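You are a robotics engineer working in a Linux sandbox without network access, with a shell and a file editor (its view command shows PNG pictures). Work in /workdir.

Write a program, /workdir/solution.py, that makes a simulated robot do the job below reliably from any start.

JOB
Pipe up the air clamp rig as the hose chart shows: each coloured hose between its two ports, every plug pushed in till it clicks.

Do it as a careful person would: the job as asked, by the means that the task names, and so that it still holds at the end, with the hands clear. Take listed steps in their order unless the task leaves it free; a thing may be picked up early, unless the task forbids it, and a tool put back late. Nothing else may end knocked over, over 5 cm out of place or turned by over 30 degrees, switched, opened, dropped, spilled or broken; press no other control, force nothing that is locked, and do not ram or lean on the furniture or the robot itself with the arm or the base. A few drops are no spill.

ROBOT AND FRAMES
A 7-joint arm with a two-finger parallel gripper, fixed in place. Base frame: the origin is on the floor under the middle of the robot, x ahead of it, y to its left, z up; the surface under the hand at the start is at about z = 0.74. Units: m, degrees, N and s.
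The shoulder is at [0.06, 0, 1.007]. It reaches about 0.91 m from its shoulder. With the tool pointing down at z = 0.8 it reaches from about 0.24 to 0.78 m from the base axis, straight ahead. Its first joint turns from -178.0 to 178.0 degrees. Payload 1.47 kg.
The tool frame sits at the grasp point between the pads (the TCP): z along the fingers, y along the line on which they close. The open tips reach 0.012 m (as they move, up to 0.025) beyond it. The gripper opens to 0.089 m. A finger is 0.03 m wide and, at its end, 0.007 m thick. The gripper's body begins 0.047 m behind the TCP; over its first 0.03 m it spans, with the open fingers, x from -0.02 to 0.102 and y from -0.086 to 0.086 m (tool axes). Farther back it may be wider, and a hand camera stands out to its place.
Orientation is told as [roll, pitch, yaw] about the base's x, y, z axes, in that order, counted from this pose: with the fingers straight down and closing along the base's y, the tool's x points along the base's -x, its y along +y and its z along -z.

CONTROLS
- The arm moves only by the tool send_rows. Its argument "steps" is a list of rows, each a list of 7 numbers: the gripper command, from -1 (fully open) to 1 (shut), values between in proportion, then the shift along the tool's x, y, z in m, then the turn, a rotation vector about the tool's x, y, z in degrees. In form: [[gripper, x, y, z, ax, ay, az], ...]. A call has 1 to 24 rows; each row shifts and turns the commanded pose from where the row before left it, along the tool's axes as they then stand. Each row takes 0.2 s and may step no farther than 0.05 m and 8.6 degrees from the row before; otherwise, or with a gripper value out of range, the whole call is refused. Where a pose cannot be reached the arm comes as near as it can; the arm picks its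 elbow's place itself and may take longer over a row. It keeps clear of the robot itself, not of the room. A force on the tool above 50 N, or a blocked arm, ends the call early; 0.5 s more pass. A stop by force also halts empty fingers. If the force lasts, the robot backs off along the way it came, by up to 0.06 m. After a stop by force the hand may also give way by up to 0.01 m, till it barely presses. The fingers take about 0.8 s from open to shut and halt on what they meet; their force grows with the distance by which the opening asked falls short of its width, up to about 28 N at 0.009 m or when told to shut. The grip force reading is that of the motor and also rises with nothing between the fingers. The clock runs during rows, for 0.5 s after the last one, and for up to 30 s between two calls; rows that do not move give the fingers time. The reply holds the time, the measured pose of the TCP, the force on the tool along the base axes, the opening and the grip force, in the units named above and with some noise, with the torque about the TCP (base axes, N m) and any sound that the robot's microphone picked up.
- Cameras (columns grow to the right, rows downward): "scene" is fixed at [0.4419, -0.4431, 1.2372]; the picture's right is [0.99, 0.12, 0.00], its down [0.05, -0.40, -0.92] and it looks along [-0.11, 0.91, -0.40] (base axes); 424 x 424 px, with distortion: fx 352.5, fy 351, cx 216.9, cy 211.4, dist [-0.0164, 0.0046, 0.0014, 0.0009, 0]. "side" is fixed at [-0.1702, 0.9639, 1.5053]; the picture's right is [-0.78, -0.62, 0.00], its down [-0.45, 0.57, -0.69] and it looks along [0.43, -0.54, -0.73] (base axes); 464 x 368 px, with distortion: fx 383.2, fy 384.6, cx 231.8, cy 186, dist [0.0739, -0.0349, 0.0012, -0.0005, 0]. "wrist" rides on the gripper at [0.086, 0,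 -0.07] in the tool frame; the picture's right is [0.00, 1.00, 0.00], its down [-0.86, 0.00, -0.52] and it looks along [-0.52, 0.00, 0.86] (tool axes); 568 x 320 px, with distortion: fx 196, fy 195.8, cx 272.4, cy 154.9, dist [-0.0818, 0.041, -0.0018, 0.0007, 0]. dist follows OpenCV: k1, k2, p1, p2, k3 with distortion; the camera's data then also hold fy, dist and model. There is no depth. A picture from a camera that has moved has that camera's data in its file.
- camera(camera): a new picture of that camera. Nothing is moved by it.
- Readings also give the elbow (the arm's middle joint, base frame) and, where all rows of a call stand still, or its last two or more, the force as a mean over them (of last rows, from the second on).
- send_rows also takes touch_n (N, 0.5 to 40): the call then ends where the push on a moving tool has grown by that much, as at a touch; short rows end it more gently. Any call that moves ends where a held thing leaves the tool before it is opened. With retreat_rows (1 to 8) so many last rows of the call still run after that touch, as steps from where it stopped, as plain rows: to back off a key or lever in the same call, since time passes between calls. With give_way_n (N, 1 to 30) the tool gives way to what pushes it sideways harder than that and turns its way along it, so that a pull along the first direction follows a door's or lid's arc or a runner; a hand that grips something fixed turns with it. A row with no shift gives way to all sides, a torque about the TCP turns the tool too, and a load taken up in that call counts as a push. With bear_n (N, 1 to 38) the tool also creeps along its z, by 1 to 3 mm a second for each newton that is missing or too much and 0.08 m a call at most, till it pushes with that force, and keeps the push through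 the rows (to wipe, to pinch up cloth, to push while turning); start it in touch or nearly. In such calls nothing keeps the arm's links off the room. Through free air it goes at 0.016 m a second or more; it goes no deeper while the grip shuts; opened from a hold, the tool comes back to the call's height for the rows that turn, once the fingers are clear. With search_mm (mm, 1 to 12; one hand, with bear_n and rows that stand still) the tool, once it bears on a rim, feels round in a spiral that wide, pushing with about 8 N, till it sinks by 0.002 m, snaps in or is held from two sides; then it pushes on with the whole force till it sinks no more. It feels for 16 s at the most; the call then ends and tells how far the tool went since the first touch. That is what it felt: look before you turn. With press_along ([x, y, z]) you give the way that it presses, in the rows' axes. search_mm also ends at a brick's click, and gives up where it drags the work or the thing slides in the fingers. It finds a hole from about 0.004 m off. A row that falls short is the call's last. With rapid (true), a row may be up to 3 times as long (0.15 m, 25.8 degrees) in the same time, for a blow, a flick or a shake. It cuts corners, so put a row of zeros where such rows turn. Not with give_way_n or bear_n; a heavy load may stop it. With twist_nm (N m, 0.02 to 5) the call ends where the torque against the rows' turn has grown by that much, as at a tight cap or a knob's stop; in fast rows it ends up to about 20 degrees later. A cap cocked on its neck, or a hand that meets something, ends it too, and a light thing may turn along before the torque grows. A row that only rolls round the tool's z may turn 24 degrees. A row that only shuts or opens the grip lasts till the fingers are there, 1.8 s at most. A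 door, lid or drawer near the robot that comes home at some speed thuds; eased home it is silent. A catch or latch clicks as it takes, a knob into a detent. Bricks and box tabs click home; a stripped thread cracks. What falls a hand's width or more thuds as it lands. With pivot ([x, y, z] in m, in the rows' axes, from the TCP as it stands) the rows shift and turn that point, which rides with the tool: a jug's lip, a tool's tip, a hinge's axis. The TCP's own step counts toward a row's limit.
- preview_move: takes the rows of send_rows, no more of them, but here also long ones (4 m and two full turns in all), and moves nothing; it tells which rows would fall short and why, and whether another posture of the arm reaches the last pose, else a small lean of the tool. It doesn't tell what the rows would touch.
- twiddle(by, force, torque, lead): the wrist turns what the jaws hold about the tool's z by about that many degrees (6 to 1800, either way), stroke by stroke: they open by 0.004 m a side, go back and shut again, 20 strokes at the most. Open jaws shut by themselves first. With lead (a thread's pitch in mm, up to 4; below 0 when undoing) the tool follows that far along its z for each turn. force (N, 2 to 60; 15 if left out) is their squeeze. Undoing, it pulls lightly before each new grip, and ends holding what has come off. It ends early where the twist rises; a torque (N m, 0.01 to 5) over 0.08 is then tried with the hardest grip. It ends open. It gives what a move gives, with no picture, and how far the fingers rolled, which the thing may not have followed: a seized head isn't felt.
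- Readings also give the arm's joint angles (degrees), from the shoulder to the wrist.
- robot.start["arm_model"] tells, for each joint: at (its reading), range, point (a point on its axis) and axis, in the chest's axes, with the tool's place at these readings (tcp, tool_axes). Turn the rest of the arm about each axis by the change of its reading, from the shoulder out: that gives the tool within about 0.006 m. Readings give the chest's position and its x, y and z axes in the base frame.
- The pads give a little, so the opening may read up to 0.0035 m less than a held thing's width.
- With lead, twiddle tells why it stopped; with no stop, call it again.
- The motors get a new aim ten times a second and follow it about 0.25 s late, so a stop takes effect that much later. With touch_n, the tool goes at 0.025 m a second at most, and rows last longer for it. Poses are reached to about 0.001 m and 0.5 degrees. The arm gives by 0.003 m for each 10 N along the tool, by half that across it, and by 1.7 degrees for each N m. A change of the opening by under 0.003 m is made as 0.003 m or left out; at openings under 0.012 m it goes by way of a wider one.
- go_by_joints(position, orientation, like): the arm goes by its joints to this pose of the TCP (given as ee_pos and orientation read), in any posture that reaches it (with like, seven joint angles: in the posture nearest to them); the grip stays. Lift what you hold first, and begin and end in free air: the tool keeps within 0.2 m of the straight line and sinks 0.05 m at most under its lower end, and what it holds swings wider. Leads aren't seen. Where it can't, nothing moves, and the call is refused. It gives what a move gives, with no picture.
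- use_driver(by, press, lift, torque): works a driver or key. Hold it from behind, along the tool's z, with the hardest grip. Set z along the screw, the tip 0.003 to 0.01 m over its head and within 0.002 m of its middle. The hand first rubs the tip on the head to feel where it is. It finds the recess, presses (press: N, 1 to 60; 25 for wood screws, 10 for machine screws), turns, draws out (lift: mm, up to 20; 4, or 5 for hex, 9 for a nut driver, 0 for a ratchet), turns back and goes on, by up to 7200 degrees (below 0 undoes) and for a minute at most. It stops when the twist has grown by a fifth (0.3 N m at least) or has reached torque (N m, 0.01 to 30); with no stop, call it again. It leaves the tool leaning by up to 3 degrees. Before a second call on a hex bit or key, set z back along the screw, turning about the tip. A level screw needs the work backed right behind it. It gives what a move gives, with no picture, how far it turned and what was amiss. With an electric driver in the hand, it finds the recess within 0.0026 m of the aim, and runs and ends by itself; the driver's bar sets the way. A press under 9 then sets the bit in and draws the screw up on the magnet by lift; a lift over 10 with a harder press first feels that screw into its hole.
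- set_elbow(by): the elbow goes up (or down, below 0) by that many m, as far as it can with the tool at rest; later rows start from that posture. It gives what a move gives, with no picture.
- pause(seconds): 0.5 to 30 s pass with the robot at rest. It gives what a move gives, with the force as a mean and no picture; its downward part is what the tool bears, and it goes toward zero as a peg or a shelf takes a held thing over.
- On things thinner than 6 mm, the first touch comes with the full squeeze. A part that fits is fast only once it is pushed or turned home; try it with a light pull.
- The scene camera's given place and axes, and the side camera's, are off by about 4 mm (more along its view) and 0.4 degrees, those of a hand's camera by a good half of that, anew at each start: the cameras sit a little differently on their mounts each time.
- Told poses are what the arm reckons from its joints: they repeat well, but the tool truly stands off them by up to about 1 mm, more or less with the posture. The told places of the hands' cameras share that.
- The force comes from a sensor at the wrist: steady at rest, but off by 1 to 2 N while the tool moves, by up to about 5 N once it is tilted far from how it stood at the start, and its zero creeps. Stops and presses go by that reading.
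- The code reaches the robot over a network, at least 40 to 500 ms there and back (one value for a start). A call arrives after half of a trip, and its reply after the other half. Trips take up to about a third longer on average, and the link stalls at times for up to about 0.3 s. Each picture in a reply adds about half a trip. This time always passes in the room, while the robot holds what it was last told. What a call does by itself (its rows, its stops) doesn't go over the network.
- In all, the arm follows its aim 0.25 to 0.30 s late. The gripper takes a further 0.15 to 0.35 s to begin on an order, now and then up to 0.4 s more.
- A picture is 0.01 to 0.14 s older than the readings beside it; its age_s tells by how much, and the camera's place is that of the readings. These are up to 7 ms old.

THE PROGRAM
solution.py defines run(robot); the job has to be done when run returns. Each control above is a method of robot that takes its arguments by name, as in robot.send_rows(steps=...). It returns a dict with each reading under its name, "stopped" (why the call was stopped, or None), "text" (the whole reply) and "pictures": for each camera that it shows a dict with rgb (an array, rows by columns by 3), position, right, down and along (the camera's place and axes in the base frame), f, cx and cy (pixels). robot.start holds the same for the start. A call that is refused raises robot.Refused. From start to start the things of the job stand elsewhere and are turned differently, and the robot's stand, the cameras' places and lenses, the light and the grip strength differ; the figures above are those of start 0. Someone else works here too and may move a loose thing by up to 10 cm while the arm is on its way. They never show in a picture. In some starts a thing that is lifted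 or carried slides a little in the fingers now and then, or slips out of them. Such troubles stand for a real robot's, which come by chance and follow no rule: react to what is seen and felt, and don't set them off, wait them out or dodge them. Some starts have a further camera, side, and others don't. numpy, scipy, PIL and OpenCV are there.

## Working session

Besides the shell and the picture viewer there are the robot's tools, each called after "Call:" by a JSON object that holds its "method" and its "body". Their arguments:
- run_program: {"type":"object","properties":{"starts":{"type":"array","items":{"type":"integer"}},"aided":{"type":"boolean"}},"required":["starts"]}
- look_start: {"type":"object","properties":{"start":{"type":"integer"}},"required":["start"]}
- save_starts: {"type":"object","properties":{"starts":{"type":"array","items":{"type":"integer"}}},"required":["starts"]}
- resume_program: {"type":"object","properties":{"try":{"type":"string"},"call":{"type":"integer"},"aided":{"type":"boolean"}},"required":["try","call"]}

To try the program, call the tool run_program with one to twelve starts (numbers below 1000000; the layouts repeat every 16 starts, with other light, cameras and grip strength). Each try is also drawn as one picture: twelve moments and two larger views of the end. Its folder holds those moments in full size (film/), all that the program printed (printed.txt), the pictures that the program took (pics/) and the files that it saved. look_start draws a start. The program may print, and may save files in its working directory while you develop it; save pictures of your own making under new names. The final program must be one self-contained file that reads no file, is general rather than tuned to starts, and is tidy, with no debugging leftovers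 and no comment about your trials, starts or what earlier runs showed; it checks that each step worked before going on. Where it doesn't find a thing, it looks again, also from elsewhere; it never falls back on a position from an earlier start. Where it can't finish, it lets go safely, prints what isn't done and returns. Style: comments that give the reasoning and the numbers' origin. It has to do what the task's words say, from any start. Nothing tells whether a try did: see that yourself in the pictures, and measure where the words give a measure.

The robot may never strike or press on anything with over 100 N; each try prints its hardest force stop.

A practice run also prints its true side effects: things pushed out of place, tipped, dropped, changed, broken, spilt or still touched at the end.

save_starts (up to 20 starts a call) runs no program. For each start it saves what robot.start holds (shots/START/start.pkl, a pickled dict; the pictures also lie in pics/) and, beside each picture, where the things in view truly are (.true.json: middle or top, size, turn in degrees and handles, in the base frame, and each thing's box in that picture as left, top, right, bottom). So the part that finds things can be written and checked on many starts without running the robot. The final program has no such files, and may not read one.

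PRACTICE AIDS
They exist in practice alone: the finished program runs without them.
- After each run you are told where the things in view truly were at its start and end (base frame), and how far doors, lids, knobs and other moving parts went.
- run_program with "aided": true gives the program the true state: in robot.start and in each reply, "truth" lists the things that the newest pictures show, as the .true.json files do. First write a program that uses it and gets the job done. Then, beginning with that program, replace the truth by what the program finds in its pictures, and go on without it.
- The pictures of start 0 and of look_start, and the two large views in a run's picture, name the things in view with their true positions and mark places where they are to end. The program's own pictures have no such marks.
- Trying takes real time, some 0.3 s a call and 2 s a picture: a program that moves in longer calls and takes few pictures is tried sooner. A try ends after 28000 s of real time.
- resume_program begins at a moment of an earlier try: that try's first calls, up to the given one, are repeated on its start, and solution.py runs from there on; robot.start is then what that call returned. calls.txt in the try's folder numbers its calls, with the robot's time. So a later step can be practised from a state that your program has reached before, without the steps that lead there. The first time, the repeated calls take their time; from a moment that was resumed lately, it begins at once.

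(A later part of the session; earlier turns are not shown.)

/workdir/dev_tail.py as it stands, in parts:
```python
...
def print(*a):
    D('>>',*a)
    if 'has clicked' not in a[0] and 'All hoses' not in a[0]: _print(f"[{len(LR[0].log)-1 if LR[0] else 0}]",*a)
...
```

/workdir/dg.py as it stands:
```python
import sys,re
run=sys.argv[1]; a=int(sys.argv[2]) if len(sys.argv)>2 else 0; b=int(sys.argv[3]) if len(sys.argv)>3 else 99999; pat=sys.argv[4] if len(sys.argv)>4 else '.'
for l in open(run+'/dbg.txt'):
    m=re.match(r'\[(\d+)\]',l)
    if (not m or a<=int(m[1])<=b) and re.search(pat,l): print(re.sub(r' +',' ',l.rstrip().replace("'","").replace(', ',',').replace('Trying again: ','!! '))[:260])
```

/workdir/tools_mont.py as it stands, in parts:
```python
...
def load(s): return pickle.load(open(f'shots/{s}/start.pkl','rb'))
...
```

Call:
{"method": "run_program", "body": {"starts": [17,20,22,26,27,31], "aided": true}}

```text
start 17: the program ran to its end; ended at 1216 s after 848 calls; force stops 2, the hardest at 80 N; side effects: none; picture: runs/021_start17/film.png
truly, at the start (base frame, m): blue air hose middle [0.098, 0.618, 0.744]; blue hose plug middle [0.168, 0.724, 0.747], turned -55.0 degrees; blue hose plug middle [0.221, 0.649, 0.747], turned -55.0 degrees; red air hose middle [0.251, 0.294, 0.745]; red hose plug middle [0.228, 0.42, 0.747], turned -10.0 degrees; red hose plug middle [0.321, 0.4, 0.748], turned -12.0 degrees; yellow air hose middle [0.333, 0.407, 0.744]; yellow hose plug middle [0.363, 0.531, 0.747], turned -35.0 degrees; yellow hose plug middle [0.439, 0.478, 0.747], turned -35.0 degrees; green air hose middle [0.427, 0.323, 0.744]; green hose plug middle [0.519, 0.412, 0.747], turned -67.0 degrees; green hose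 plug middle [0.554, 0.327, 0.747], turned -67.0 degrees; black air hose middle [0.404, 0.137, 0.744]; black hose plug middle [0.509, 0.208, 0.747], turned -77.0 degrees; black hose plug middle [0.53, 0.119, 0.747], turned -77.0 degrees
truly, at the end (base frame, m): blue air hose middle [0.25, 0.529, 0.764]; blue hose plug middle [0.29, 0.651, 0.785], turned -45.0 degrees; blue hose plug middle [0.372, 0.57, 0.785], turned -45.0 degrees; red air hose middle [0.248, 0.55, 0.778]; red hose plug middle [0.223, 0.717, 0.785], turned -45.0 degrees; red hose plug middle [0.407, 0.535, 0.785], turned -47.0 degrees; yellow air hose middle [0.455, 0.339, 0.775]; yellow hose plug middle [0.443, 0.499, 0.785], turned -45.0 degrees; yellow hose plug middle [0.615, 0.326, 0.785], turned -46.0 degrees; green air hose middle [0.444, 0.335, 0.764]; green hose plug middle [0.478, 0.464, 0.785], turned -45.0 degrees; green hose plug middle [0.57, 0.372, 0.785], turned -45.0 degrees; black air hose middle [0.536, 0.264, 0.772]; black hose plug middle [0.513, 0.428, 0.785], turned -44.0 degrees; black hose plug middle [0.7, 0.241, 0.785], turned -46.0 degrees; hose chart middle [0.578, 0.651, 0.873], turned -51.0 degrees
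[318] Trying again: no click at CLAMP 1.
[432] Trying again: no click at VALVE B.
[457] The red plug is not in VALVE B.
[524] Trying again: the hose slipped out.
draw [767] Trying again: the hose slipped out.
clicks 10 pokes 12 real 1163

start 20: the program ran to its end; ended at 1311 s after 913 calls; force stops 2, the hardest at 67 N; side effects: none; picture: runs/021_start20/film.png
truly, at the start (base frame, m): blue air hose middle [0.252, 0.534, 0.744]; blue hose plug middle [0.23, 0.659, 0.747], turned -11.0 degrees; blue hose plug middle [0.32, 0.641, 0.747], turned -11.0 degrees; red air hose middle [0.183, 0.384, 0.744]; red hose plug middle [0.222, 0.504, 0.748], turned -39.0 degrees; red hose plug middle [0.294, 0.447, 0.747], turned -39.0 degrees; yellow air hose middle [0.394, 0.283, 0.744]; yellow hose plug middle [0.441, 0.402, 0.747], turned -42.0 degrees; yellow hose plug middle [0.508, 0.339, 0.747], turned -43.0 degrees; green air hose middle [0.37, 0.32, 0.746]; green hose plug middle [0.406, 0.441, 0.747], turned -38.0 degrees; green hose plug middle [0.479, 0.386, 0.747], turned -39.0 degrees; black air hose middle [0.569, 0.121, 0.744]; black hose plug middle [0.546, 0.245, 0.747], turned -11.0 degrees; black hose plug middle [0.636, 0.229, 0.747], turned -11.0 degrees
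truly, at the end (base frame, m): blue air hose middle [0.239, 0.541, 0.765]; blue hose plug middle [0.29, 0.651, 0.785], turned -45.0 degrees; blue hose plug middle [0.371, 0.57, 0.785], turned -46.0 degrees; red air hose middle [0.245, 0.555, 0.769]; red hose plug middle [0.223, 0.718, 0.785], turned -44.0 degrees; red hose plug middle [0.407, 0.535, 0.785], turned -46.0 degrees; yellow air hose middle [0.45, 0.347, 0.768]; yellow hose plug middle [0.442, 0.498, 0.785], turned -44.0 degrees; yellow hose plug middle [0.615, 0.326, 0.785], turned -47.0 degrees; green air hose middle [0.443, 0.335, 0.77]; green hose plug middle [0.478, 0.464, 0.785], turned -45.0 degrees; green hose plug middle [0.57, 0.372, 0.785], turned -45.0 degrees; black air hose middle [0.538, 0.263, 0.77]; black hose plug middle [0.514, 0.428, 0.785], turned -43.0 degrees; black hose plug middle [0.7, 0.241, 0.785], turned -47.0 degrees; hose chart middle [0.565, 0.673, 0.873], turned -48.0 degrees
[283] Trying again: the hose slipped out.
draw draw [520] Trying again: the hose has caught on something.
draw draw [646] Trying again: the hose has caught on something.
draw [678] Trying again: the hose has caught on something.
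draw draw draw clicks 10 pokes 10 real 1267

start 22: the program ran to its end; ended at 980 s after 733 calls; force stops 2, the hardest at 77 N; side effects: none; picture: runs/021_start22/film.png
truly, at the start (base frame, m): blue air hose middle [0.097, 0.667, 0.744]; blue hose plug middle [0.165, 0.774, 0.747], turned -54.0 degrees; blue hose plug middle [0.22, 0.7, 0.747], turned -54.0 degrees; red air hose middle [0.237, 0.338, 0.744]; red hose plug middle [0.282, 0.455, 0.747], turned -42.0 degrees; red hose plug middle [0.351, 0.396, 0.748], turned -43.0 degrees; yellow air hose middle [0.374, 0.364, 0.744]; yellow hose plug middle [0.355, 0.49, 0.747], turned -13.0 degrees; yellow hose plug middle [0.445, 0.469, 0.747], turned -13.0 degrees; green air hose middle [0.409, 0.284, 0.746]; green hose plug middle [0.479, 0.384, 0.748], turned -56.0 degrees; green hose plug middle [0.529, 0.325, 0.747], turned -51.0 degrees; black air hose middle [0.494, 0.066, 0.744]; black hose plug middle [0.493, 0.192, 0.747], turned -21.0 degrees; black hose plug middle [0.579, 0.16, 0.747], turned -21.0 degrees
truly, at the end (base frame, m): blue air hose middle [0.25, 0.528, 0.765]; blue hose plug middle [0.291, 0.651, 0.785], turned -45.0 degrees; blue hose plug middle [0.372, 0.57, 0.785], turned -45.0 degrees; red air hose middle [0.245, 0.556, 0.766]; red hose plug middle [0.224, 0.718, 0.785], turned -44.0 degrees; red hose plug middle [0.407, 0.535, 0.785], turned -46.0 degrees; yellow air hose middle [0.452, 0.339, 0.783]; yellow hose plug middle [0.442, 0.498, 0.785], turned -44.0 degrees; yellow hose plug middle [0.615, 0.326, 0.785], turned -47.0 degrees; green air hose middle [0.443, 0.337, 0.764]; green hose plug middle [0.478, 0.464, 0.785], turned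 -45.0 degrees; green hose plug middle [0.57, 0.372, 0.785], turned -45.0 degrees; black air hose middle [0.536, 0.264, 0.773]; black hose plug middle [0.514, 0.428, 0.785], turned -44.0 degrees; black hose plug middle [0.7, 0.241, 0.785], turned -46.0 degrees; hose chart middle [0.651, 0.596, 0.873], turned -53.0 degrees
[305] Trying again: no click at VALVE B.
[328] The red plug is not in VALVE B.
draw [450] Trying again: the hose has caught on something.
draw clicks 10 pokes 11 real 989

start 26: the program ran to its end; ended at 790 s after 585 calls; force stops 0; side effects: none; picture: runs/021_start26/film.png
truly, at the start (base frame, m): blue air hose middle [0.043, 0.548, 0.744]; blue hose plug middle [0.059, 0.674, 0.747], turned -29.0 degrees; blue hose plug middle [0.14, 0.63, 0.747], turned -29.0 degrees; red air hose middle [0.168, 0.452, 0.744]; red hose plug middle [0.257, 0.542, 0.747], turned -66.0 degrees; red hose plug middle [0.294, 0.458, 0.747], turned -66.0 degrees; yellow air hose middle [0.288, 0.363, 0.744]; yellow hose plug middle [0.394, 0.432, 0.747], turned -78.0 degrees; yellow hose plug middle [0.413, 0.342, 0.747], turned -78.0 degrees; green air hose middle [0.544, 0.23, 0.744]; green hose plug middle [0.581, 0.351, 0.747], turned -38.0 degrees; green hose plug middle [0.653, 0.294, 0.747], turned -38.0 degrees; black air hose middle [0.433, 0.161, 0.745]; black hose plug middle [0.545, 0.226, 0.748], turned -79.0 degrees; black hose plug middle [0.556, 0.131, 0.747], turned -82.0 degrees
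truly, at the end (base frame, m): blue air hose middle [0.25, 0.528, 0.766]; blue hose plug middle [0.29, 0.651, 0.785], turned -45.0 degrees; blue hose plug middle [0.372, 0.57, 0.785], turned -45.0 degrees; red air hose middle [0.244, 0.556, 0.767]; red hose plug middle [0.223, 0.718, 0.785], turned -44.0 degrees; red hose plug middle [0.407, 0.535, 0.785], turned -46.0 degrees; yellow air hose middle [0.455, 0.338, 0.772]; yellow hose plug middle [0.442, 0.498, 0.785], turned -43.0 degrees; yellow hose plug middle [0.615, 0.326, 0.785], turned -47.0 degrees; green air hose middle [0.465, 0.324, 0.755]; green hose plug middle [0.478, 0.464, 0.785], turned -45.0 degrees; green hose plug middle [0.627, 0.313, 0.747], turned -77.0 degrees; black air hose middle [0.537, 0.265, 0.767]; black hose plug middle [0.513, 0.428, 0.785], turned -45.0 degrees; black hose plug middle [0.7, 0.241, 0.785], turned -46.0 degrees
[584] Not finished: no hold is to be had on the remaining hoses. Still to be plugged: EJECTOR 3.
clicks 9 pokes 9 real 752

start 27: the program ran to its end; ended at 1313 s after 763 calls; force stops 0; side effects: none; picture: runs/021_start27/film.png
truly, at the start (base frame, m): blue air hose middle [0.113, 0.669, 0.744]; blue hose plug middle [0.185, 0.773, 0.747], turned -56.0 degrees; blue hose plug middle [0.237, 0.697, 0.747], turned -56.0 degrees; red air hose middle [0.216, 0.453, 0.744]; red hose plug middle [0.226, 0.58, 0.747], turned -26.0 degrees; red hose plug middle [0.309, 0.54, 0.747], turned -26.0 degrees; yellow air hose middle [0.344, 0.333, 0.744]; yellow hose plug middle [0.312, 0.455, 0.747], turned -9.0 degrees; yellow hose plug middle [0.405, 0.445, 0.747], turned -6.0 degrees; green air hose middle [0.303, 0.246, 0.745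]; green hose plug middle [0.355, 0.357, 0.748], turned -48.0 degrees; green hose plug middle [0.419, 0.301, 0.747], turned -45.0 degrees; black air hose middle [0.493, 0.186, 0.744]; black hose plug middle [0.603, 0.251, 0.747], turned -81.0 degrees; black hose plug middle [0.618, 0.16, 0.747], turned -80.0 degrees
truly, at the end (base frame, m): blue air hose middle [0.251, 0.528, 0.765]; blue hose plug middle [0.291, 0.651, 0.785], turned -45.0 degrees; blue hose plug middle [0.372, 0.57, 0.785], turned -45.0 degrees; red air hose middle [0.25, 0.552, 0.77]; red hose plug middle [0.224, 0.718, 0.785], turned -43.0 degrees; red hose plug middle [0.407, 0.535, 0.785], turned -46.0 degrees; yellow air hose middle [0.455, 0.339, 0.774]; yellow hose plug middle [0.443, 0.499, 0.785], turned -45.0 degrees; yellow hose plug middle [0.616, 0.326, 0.785], turned -46.0 degrees; green air hose middle [0.444, 0.335, 0.764]; green hose plug middle [0.478, 0.464, 0.785], turned -45.0 degrees; green hose plug middle [0.57, 0.372, 0.785], turned -45.0 degrees; black air hose middle [0.536, 0.264, 0.772]; black hose plug middle [0.514, 0.428, 0.785], turned -44.0 degrees; black hose plug middle [0.7, 0.241, 0.785], turned -47.0 degrees; hose chart middle [0.518, 0.727, 0.873], turned -60.0 degrees
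[156] Trying again: no click at EJECTOR 3.
draw draw draw clicks 10 pokes 11 real 1123

start 31: the program ran to its end; ended at 968 s after 709 calls; force stops 0; side effects: none; picture: runs/021_start31/film.png
truly, at the start (base frame, m): blue air hose middle [0.055, 0.639, 0.744]; blue hose plug middle [0.09, 0.761, 0.747], turned -37.0 degrees; blue hose plug middle [0.163, 0.705, 0.747], turned -37.0 degrees; red air hose middle [0.117, 0.466, 0.744]; red hose plug middle [0.216, 0.546, 0.747], turned -72.0 degrees; red hose plug middle [0.244, 0.459, 0.747], turned -72.0 degrees; yellow air hose middle [0.372, 0.349, 0.744]; yellow hose plug middle [0.398, 0.473, 0.747], turned -33.0 degrees; yellow hose plug middle [0.475, 0.423, 0.747], turned -33.0 degrees; green air hose middle [0.5, 0.231, 0.744]; green hose plug middle [0.502, 0.354, 0.747], turned -18.0 degrees; green hose plug middle [0.589, 0.325, 0.747], turned -18.0 degrees; black air hose middle [0.567, 0.059, 0.744]; black hose plug middle [0.539, 0.183, 0.747], turned -9.0 degrees; black hose plug middle [0.63, 0.169, 0.747], turned -8.0 degrees
truly, at the end (base frame, m): blue air hose middle [0.25, 0.528, 0.765]; blue hose plug middle [0.291, 0.651, 0.785], turned -45.0 degrees; blue hose plug middle [0.372, 0.57, 0.785], turned -45.0 degrees; red air hose middle [0.245, 0.556, 0.766]; red hose plug middle [0.224, 0.718, 0.785], turned -44.0 degrees; red hose plug middle [0.407, 0.535, 0.785], turned -46.0 degrees; yellow air hose middle [0.456, 0.339, 0.771]; yellow hose plug middle [0.443, 0.498, 0.785], turned -43.0 degrees; yellow hose plug middle [0.616, 0.326, 0.785], turned -46.0 degrees; green air hose middle [0.438, 0.342, 0.764]; green hose plug middle [0.478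, 0.464, 0.785], turned -45.0 degrees; green hose plug middle [0.57, 0.372, 0.785], turned -45.0 degrees; black air hose middle [0.536, 0.264, 0.774]; black hose plug middle [0.513, 0.428, 0.785], turned -44.0 degrees; black hose plug middle [0.7, 0.241, 0.785], turned -45.0 degrees; hose chart middle [0.584, 0.637, 0.873], turned -38.0 degrees
draw draw clicks 10 pokes 12 real 958
```

```bash
cd /workdir && python - <<'E'
import pickle,glob
for run in sorted(glob.glob('runs/021*')):
    log=pickle.load(open(run+'/log.pkl','rb'))
    for i,(n,k,r) in enumerate(log):
        if r.get('stopped') and not k.get('touch_n'): print(run[5:],i,r['stopped'][:170],r['wrist_force'])
E
python dg.py runs/021_start17 270 440 'PIPE|take|hold|poke|press|!!' | cut -c1-330; python dg.py runs/021_start22 255 310 'PIPE|take|hold|poke|press|!!' | cut -c1-330
```

```text
021_start17 417 stopped in row 4: the arm was blocked; the commanded pose is now the measured one [-1.9, -2.7, 0.8]
021_start17 431 stopped in row 4: the arm was blocked; the commanded pose is now the measured one [-2.9, -3.3, 2.1]
021_start17 733 stopped in row 3: the force on the tool passed its limit at 72 N (the readings are from after the stop); the commanded pose is now the measured one [2.2, 14.0, -11.2]
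021_start17 735 stopped in row 3: the force on the tool passed its limit at 80 N (the readings are from after the stop); the commanded pose is now the measured one [1.7, 10.4, -9.0]
021_start20 650 stopped in row 2: the force on the tool passed its limit at 67 N (the readings are from after the stop); the commanded pose is now the measured one [18.2, 12.9, -15.1]
021_start20 652 stopped in row 3: the force on the tool passed its limit at 60 N (the readings are from after the stop); the commanded pose is now the measured one [10.5, 19.4, -14.2]
021_start22 454 stopped in row 2: the force on the tool passed its limit at 77 N (the readings are from after the stop); the commanded pose is now the measured one [29.2, 18.6, -25.6]
021_start22 456 stopped in row 4: the force on the tool passed its limit at 74 N (the readings are from after the stop); the commanded pose is now the measured one [-0.7, -0.3, 0.2]
021_start27 142 stopped in row 4: the arm was blocked; the commanded pose is now the measured one [-2.3, -2.5, 1.2]
021_start27 155 stopped in row 4: the arm was blocked; the commanded pose is now the measured one [-2.1, -2.4, 1.0]
021_start31 140 stopped in row 4: the arm was blocked; the commanded pose is now the measured one [-2.0, -2.6, 1.2]
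021_start31 381 stopped in row 4: the arm was blocked; the commanded pose is now the measured one [-1.2, -1.2, 1.1]
[277] PIPE red [-92,-222,7] y34 r1 -> CLAMP 1 [2.9,0.0,15.0]
[289] take [-89,-226,26] y35 ro0 p-0 gap27 bite5.6 in0
[293] taken gap 0.0149 [-0.3 -0.3 -0.4] j5 -53.3
[301] hold True [-4.5 -0.1 18.5] rise 1.8 len 9.4 TRUE [-3.7 0.4 18. ] 1
[318] poke tip [-35. -0.1 17.5] pitch 1.8 3.3@3(1,1) 4.4@8(3,1) 5.1@10(1,1) 7.9@8(-1,-1) 8.3@13(2,1) 8.7@15(-1,-1) 9.0@22(2,-0) 9.4@24(-0,-1) 9.4@32(2,0) 9.7@35(-1,-1) 10.3@38(-1,-2) 12.2@38(-1,-1) 13.1@39(-4,-3) 15.9@38(-4,-3) 20.8@32(-7,-4)
[359] press -60.1@0(0,-0) -57.2@-0(0,0) -54.8@1(-0,0) -51.7@1(-1,0) -50.6@5(1,1) -50.3@10(2,2) -50.2@13(0,1) -50.0@19(1,2) -47.3@18(-1,1) snap
[382] PIPE red [-36,-184,7] y-82 r-5 -> VALVE B [0.0,0.0,0.0]
[389] take [-42,-184,26] y-83 ro0 p-0 gap27 bite7.3 in10
[394] taken gap 0.0156 [-0.6 0.6 0.5] j5 1.2
[402] hold True [-3.5 -0.1 21.8] rise -1.4 len 8.9 TRUE [ 4.6 0. 17.6] -2
[418] poke tip [-33.9 -0.1 24.5] pitch -1.4 3.3@-0(0,0) 6.0@-0(-0,0) 6.2@7(2,2) 6.3@13(2,4) 6.3@17(1,3) 6.3@22(0,1) 6.5@27(1,1) 6.7@31(-0,-0) 9.2@32(-0,-1) 9.3@36(0,0) 9.5@38(-1,2) 9.6@37(-1,1) 9.9@37(-1,1)
[432] poke tip [-33.9 -0.1 24.5] pitch -1.4 7.2@1(-0,0) 7.4@8(1,3) 7.5@14(1,3) 7.5@20(1,3) 7.7@23(1,2) 8.0@29(1,1) 8.5@34(1,-0) 8.5@38(0,1) 8.7@38(-1,1) 9.0@40(-1,3) 9.2@38(-1,1) 9.4@38(-2,1)
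[255] poke tip [-34.8 -0.3 18.7] pitch 2.0 3.7@3(2,1) 5.3@7(3,1) 7.9@7(2,1) 8.6@9(1,0) 9.3@13(1,1) 9.3@16(0,1) 9.7@20(-1,-1) 9.9@26(-1,0) 10.3@30(-1,0) 10.7@35(-0,-0) 11.0@37(-1,-1) 16.8@30(-7,-6) snap
[278] PIPE red [11,-173,10] y-90 r-3 -> VALVE B [0.0,0.0,0.0]
[285] take [6,-174,26] y-90 ro0 p-0 gap21 bite8.9 in25
[290] taken gap 0.0156 [-0.5 0.5 -0.4] j5 4.0
[298] hold True [-4.9 -0.3 15.5] rise 0.7 len 9.4 TRUE [15. 0.3 13.7] -4
[305] poke tip [-35.4 -0.3 15.1] pitch 0.7 5.8@-0(-0,0) 8.2@-0(-0,0) 11.1@-0(-0,0) 13.9@-0(-0,0) 17.1@-0(-0,0)
```

```bash
cd /workdir; ls; wc -l src/*.py; cat src/10_head.py src/20_arm.py
```

```text
build.sh
clouds_013_start0.pkl
clouds_019_start23.pkl
dev_tail.py
dg.py
exp1.py
exp2.py
exp3.py
exp_base.py
holds.pkl
lay.py
lg.py
lib0.py
mkres.py
o1.txt
o2.txt
pics
replay.py
runs
sc.py
shots
show.py
solution.py
src
src_013
src_019
start0
sub.py
t1.py
t10.py
t11.py
t12.py
t13.py
t14.py
t15.py
t16.py
t17.py
t18.py
t19.py
t2.py
t20.py
t21.py
t22.py
t23.py
t24.py
t25.py
t26.py
t27.py
t28.py
t3.py
t4.py
t5.py
t6.py
t7.py
t8.py
t9.py
tools_mont.py
v
weak.py
x.py
  101 src/10_head.py
  138 src/20_arm.py
  144 src/30_view.py
  115 src/40_rig.py
   35 src/45_chart.py
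  158 src/50_hoses.py
  153 src/55_hand.py
  301 src/57_scene.py
  404 src/60_job.py
 1549 total
"""Pipes up the air clamp rig as its hose chart shows."""
import collections
import functools
import itertools

import cv2
import numpy as np
from scipy import ndimage
from scipy.optimize import least_squares
from scipy.signal import find_peaks
from scipy.sparse.csgraph import dijkstra
from scipy.spatial import cKDTree, distance_matrix
from scipy.spatial.transform import Rotation

UP = np.array([0.0, 0.0, 1.0])
BENCH_ABOUT = 0.74

PORT_NAMES = ("CLAMP 1", "CLAMP 2", "VALVE A", "VALVE B", "VALVE C", "VALVE D", "VALVE P",
              "EJECTOR 3", "EJECTOR 4", "REGULATOR OUT")
PORT_ALONG = np.array([-0.310, -0.215, -0.100, -0.050, 0.0, 0.050, 0.100, 0.180, 0.245, 0.365])
PORT_HEIGHT = 0.045
BORE_RADIUS = 0.0031
FULL_GAP = 0.0887
WOOD = np.float32([170, 138, 102])
COLOURS = ("blue", "red", "yellow", "green", "black")

# Boxes round the rig's parts in its own frame, in mm: along, inward and up, each from and to.
RIG_BOXES = 0.001 * np.array(
    [(-125, 125, 10, 60, 20, 80), (-117, 68, 25, 61, 80, 104),  # valve block, its solenoids
     (-322, -203, 10, 56, 20, 76), (-368, -320, 24, 44, 35, 55),  # clamp, its rod
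     (168, 257, 10, 56, 20, 76), (257, 303, 24, 44, 35, 55),  # ejector, its rod
     (343, 387, 10, 56, 20, 85), (349, 381, 17, 49, 85, 127),  # regulator, its knob
     (387, 420, 27, 39, 39, 52)]  # its nipple
    + [(u - 12, u + 12, 6, 75, 0, 20) for u in (-310, -215, -100, 100, 180, 245, 365)]  # feet
    + [(u - 10, u + 10, 0, 10, 35, 55) for u in 1000 * PORT_ALONG])  # collars


class GiveUp(Exception):
    """The job can't be taken any further."""


class Setback(Exception):
    """A step didn't work; the robot lets go, looks again and plans anew."""


def remembered(method):
    """Keeps a method's results with its object, so that both are freed together."""
    @functools.wraps(method)
    def recall(self, *args):
        results = self.__dict__.setdefault("results", {})
        if (method, args) not in results:
            results[method, args] = method(self, *args)
        return results[method, args]
    return recall


def unit(v):
    return v / np.linalg.norm(v, axis=-1, keepdims=True)


def heading(yaw):
    """The level unit vector that points yaw degrees left of the base's x."""
    return np.array([np.cos(np.radians(yaw)), np.sin(np.radians(yaw)), 0.0])


def bearing(v):
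    return float(np.degrees(np.arctan2(v[1], v[0])))


def wrap(angle):
    return (angle + 180.0) % 360.0 - 180.0


def ramp(value, zero, one):
    return np.clip((value - zero) / (one - zero), 0.0, 1.0)


def lattice(box, count):
    """Points throughout a box (from and to on each axis), count to an edge."""
    ticks = [np.linspace(box[k], box[k + 1], count) for k in (0, 2, 4)]
    return np.stack(np.meshgrid(*ticks), -1).reshape(-1, 3)


def finger_reach(gap):
    """How far the tips stand beyond the TCP: 25 mm shut and 12 mm open, on an arc."""
    return 0.025 - 0.013 * (gap / FULL_GAP) ** 2


def hand_boxes(gap):
    """Boxes round the hand in the tool's axes: pad, rib, knuckle and link of each finger as the
    wrist camera shows them, then the body and the wider part behind it."""
    tip, boxes = finger_reach(gap), []
    for wide, inner, outer, top, foot in ((15, 0, 8, 42, 0), (7, 0, 14, 42, 16),
                                          (16, 1, 19, 56, 42), (16, 1, 34, 74, 53)):
        for side in (-0.001, 0.001):
            y = sorted((side * (500 * gap + inner), side * (500 * gap + outer)))
            boxes.append((-0.001 * wide, 0.001 * wide, *y, tip - 0.001 * top, tip - 0.001 * foot))
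    return boxes + [(-0.02, 0.102, -0.086, 0.086, -0.077, -0.047),
                    (-0.04, 0.102, -0.086, 0.086, -0.16, -0.077)]


# ---------------------------------------------------------------------------------- the arm

FINGERS_DOWN = np.diag([-1.0, 1.0, -1.0])


def tool_axes(yaw, roll=0.0, pitch=0.0):
    """The tool's axes (columns) with its camera looking along yaw. It is rolled about that
    heading, then pitched; a pitch below 0 points the fingers ahead."""
    return Rotation.from_euler("ZXY", [yaw, roll, pitch], degrees=True).as_matrix() @ FINGERS_DOWN


class Arm:
    """Moves the tool on straight lines and keeps the newest readings.

    Joint 7 has a dead zone just where the camera looks straight away from the shoulder, which
    is about how the rig has to be faced. So the yaw is counted on without wrapping: a heading
    can be taken up as it is, below the dead zone (winding 0), or 360 degrees less (winding -1).
    """

    def __init__(self, robot):
        self.robot = robot
        self.grip = -1.0
        self.heard = ""
        model = robot.start["arm_model"]
        point, axis = np.array(model["point"]), np.array(model["axis"])
        self.shoulder = np.array(robot.start["chest position"]) + point[1]
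        self.upper = np.linalg.norm(point[3] - point[1])
        self.fore = np.linalg.norm(point[4] - point[3])
        self.crank = np.arccos(unit(point[4] - point[3]) @ unit(axis[4]))
        wrist_to_tcp = np.array(model["tcp"]) - point[5]
        self.hand = wrist_to_tcp @ unit(axis[6])
        self.offset = np.linalg.norm(wrist_to_tcp - self.hand * unit(axis[6]))
        self.take(robot.start)

    def take(self, reply):
        """Keeps the readings of a reply."""
        self.reply = reply
        self.pos = np.array(reply["ee_pos"], float)
        turn = Rotation.from_euler("xyz", reply["orientation"], degrees=True)
        self.axes = turn.as_matrix() @ FINGERS_DOWN
        yaw, self.roll, self.pitch = turn.as_euler("ZXY", degrees=True)
        about = self.azimuth(self.pos) - reply["joint angles"][6] - 180.0
        self.yaw = about + wrap(yaw - about)
        self.gap = reply["finger_gap"]
        self.force = np.array(reply.get("mean force", reply["wrist_force"]), float)
        self.heard += str(reply.get("heard", ""))
        return reply

    @property
    def clicked(self):
        return "snap" in self.heard or "click" in self.heard

    def azimuth(self, pos):
        return bearing(pos - self.shoulder)

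    @property
    def winding(self):
        return 0 if self.yaw > self.azimuth(self.pos) - 180.0 else -1

    def easy_yaw(self, pos, yaw):
        """The nearest yaw that keeps joint 7 within 172 degrees with the elbow upright."""
        return float(np.clip(yaw, self.azimuth(pos) - 352.0, self.azimuth(pos) - 8.0))

    def swing(self, pos, yaw, roll=0.0, pitch=0.0):
        """How far (degrees) the elbow must swing out of upright for a pose; inf if out of reach.

        Each angle of joint 7 puts the wrist at one place. The forearm's axis then has to lie in
        the plane of the wrist's offset and the tool's z, and only the swing can bring it there.
        """
        axes = tool_axes(yaw, roll, pitch)
        free = self.azimuth(pos) - yaw - 180.0
        joint7 = np.radians(np.clip(free + np.arange(-60.0, 61.0, 2.0), -172.0, 172.0))
        if abs(free) > 232.0:
            return np.inf
        out = np.outer(np.cos(joint7), axes[:, 0]) - np.outer(np.sin(joint7), axes[:, 1])
        line = pos - self.hand * axes[:, 2] - self.offset * out - self.shoulder
        length = np.linalg.norm(line, axis=1)
        cos_bend = (self.fore ** 2 + length ** 2 - self.upper ** 2) / (2 * self.fore * length)
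        cone = np.arccos(np.clip(cos_bend, -1, 1)) + self.crank
        line = unit(line)
        normal = np.cross(axes[:, 2], out)
        level = unit(np.cross(line, UP))
        sag = np.cross(line, level)
        a, b = np.sum(normal * level, 1), np.sum(normal * sag, 1)
        sine = -np.sum(normal * line, 1) / np.tan(cone) / np.hypot(a, b) * np.sign(a)
        swing = np.degrees(np.abs(np.arcsin(np.clip(sine, -1, 1)) - np.arctan(b / a)))
        # 6 mm short of the stretched arm, where it would lose its say over the reach.
        fits = (length < self.upper + self.fore - 0.006) & (np.abs(sine) < 1)
        return float(swing[fits].min()) if fits.any() else np.inf

    def send(self, rows, **options):
        """Sends rows of (shift, turn) with the present grip, 24 a call; True if none stopped."""
        steps = [[float(self.grip)] + [float(x) for x in row] for row in rows]
        for first in range(0, len(steps), 24):
            if self.take(self.robot.send_rows(steps=steps[first:first + 24], **options))["stopped"]:
                return False
        return True

    def move(self, pos, yaw=None, roll=0.0, pitch=0.0, step=0.04, rest=1, **options):
        """Goes straight to a pose, step metres a row at most; True if it got there."""
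        start = np.r_[self.pos, self.yaw, self.roll, self.pitch]
        goal = np.r_[pos, self.yaw if yaw is None else yaw, roll, pitch]
        way = goal - start
        count = int(max(np.linalg.norm(way[:3]) / step, np.abs(way[3:]).sum() / 8.0)) + 1
        rows, axes = [], self.axes
        for k in range(1, count + 1):
            after = tool_axes(*(start + way * k / count)[3:])
            turn = Rotation.from_matrix(axes.T @ after).as_rotvec(degrees=True)
            rows.append(np.r_[axes.T @ way[:3] / count, turn])
            axes = after
        went = self.send(rows + [np.zeros(6)] * rest, **options)
        return went and np.linalg.norm(self.pos - pos) < 0.004 and abs(self.yaw - goal[3]) < 3.0

    def shift(self, by, **options):
        """Moves by a vector in the base frame and keeps the orientation."""
        return self.move(self.pos + by, self.yaw, self.roll, self.pitch, **options)

    def nudge(self, by):
        """Moves the motors' aim, which under a load isn't where the tool is, and lets it settle."""
        count = int(np.linalg.norm(by) / 0.004) + 1
        return self.send([np.r_[by @ self.axes / count, 0, 0, 0]] * count + [np.zeros(6)] * 2)

    def set_gap(self, gap):
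        self.grip = float(np.clip(1.0 - 2.0 * gap / FULL_GAP, -1.0, 1.0))
        self.send([np.zeros(6)])

    def straighten(self, yaw):
        """Turns the hand, in free air, upright and to that yaw, with the elbow upright too. Rows
        keep whatever swing the elbow has, and a large one runs joint 1 into its stop."""
        azimuth, yaw = self.azimuth(self.pos), self.easy_yaw(self.pos, yaw)
        like = [azimuth, 20.0, 0.0, 100.0, 0.0, 65.0, azimuth - yaw - 180.0]
        try:
            self.take(self.robot.go_by_joints(position=self.pos.tolist(), like=like,
                                              orientation=[0.0, 0.0, float(wrap(yaw))]))
        except self.robot.Refused:
            self.move(self.pos, yaw)
```

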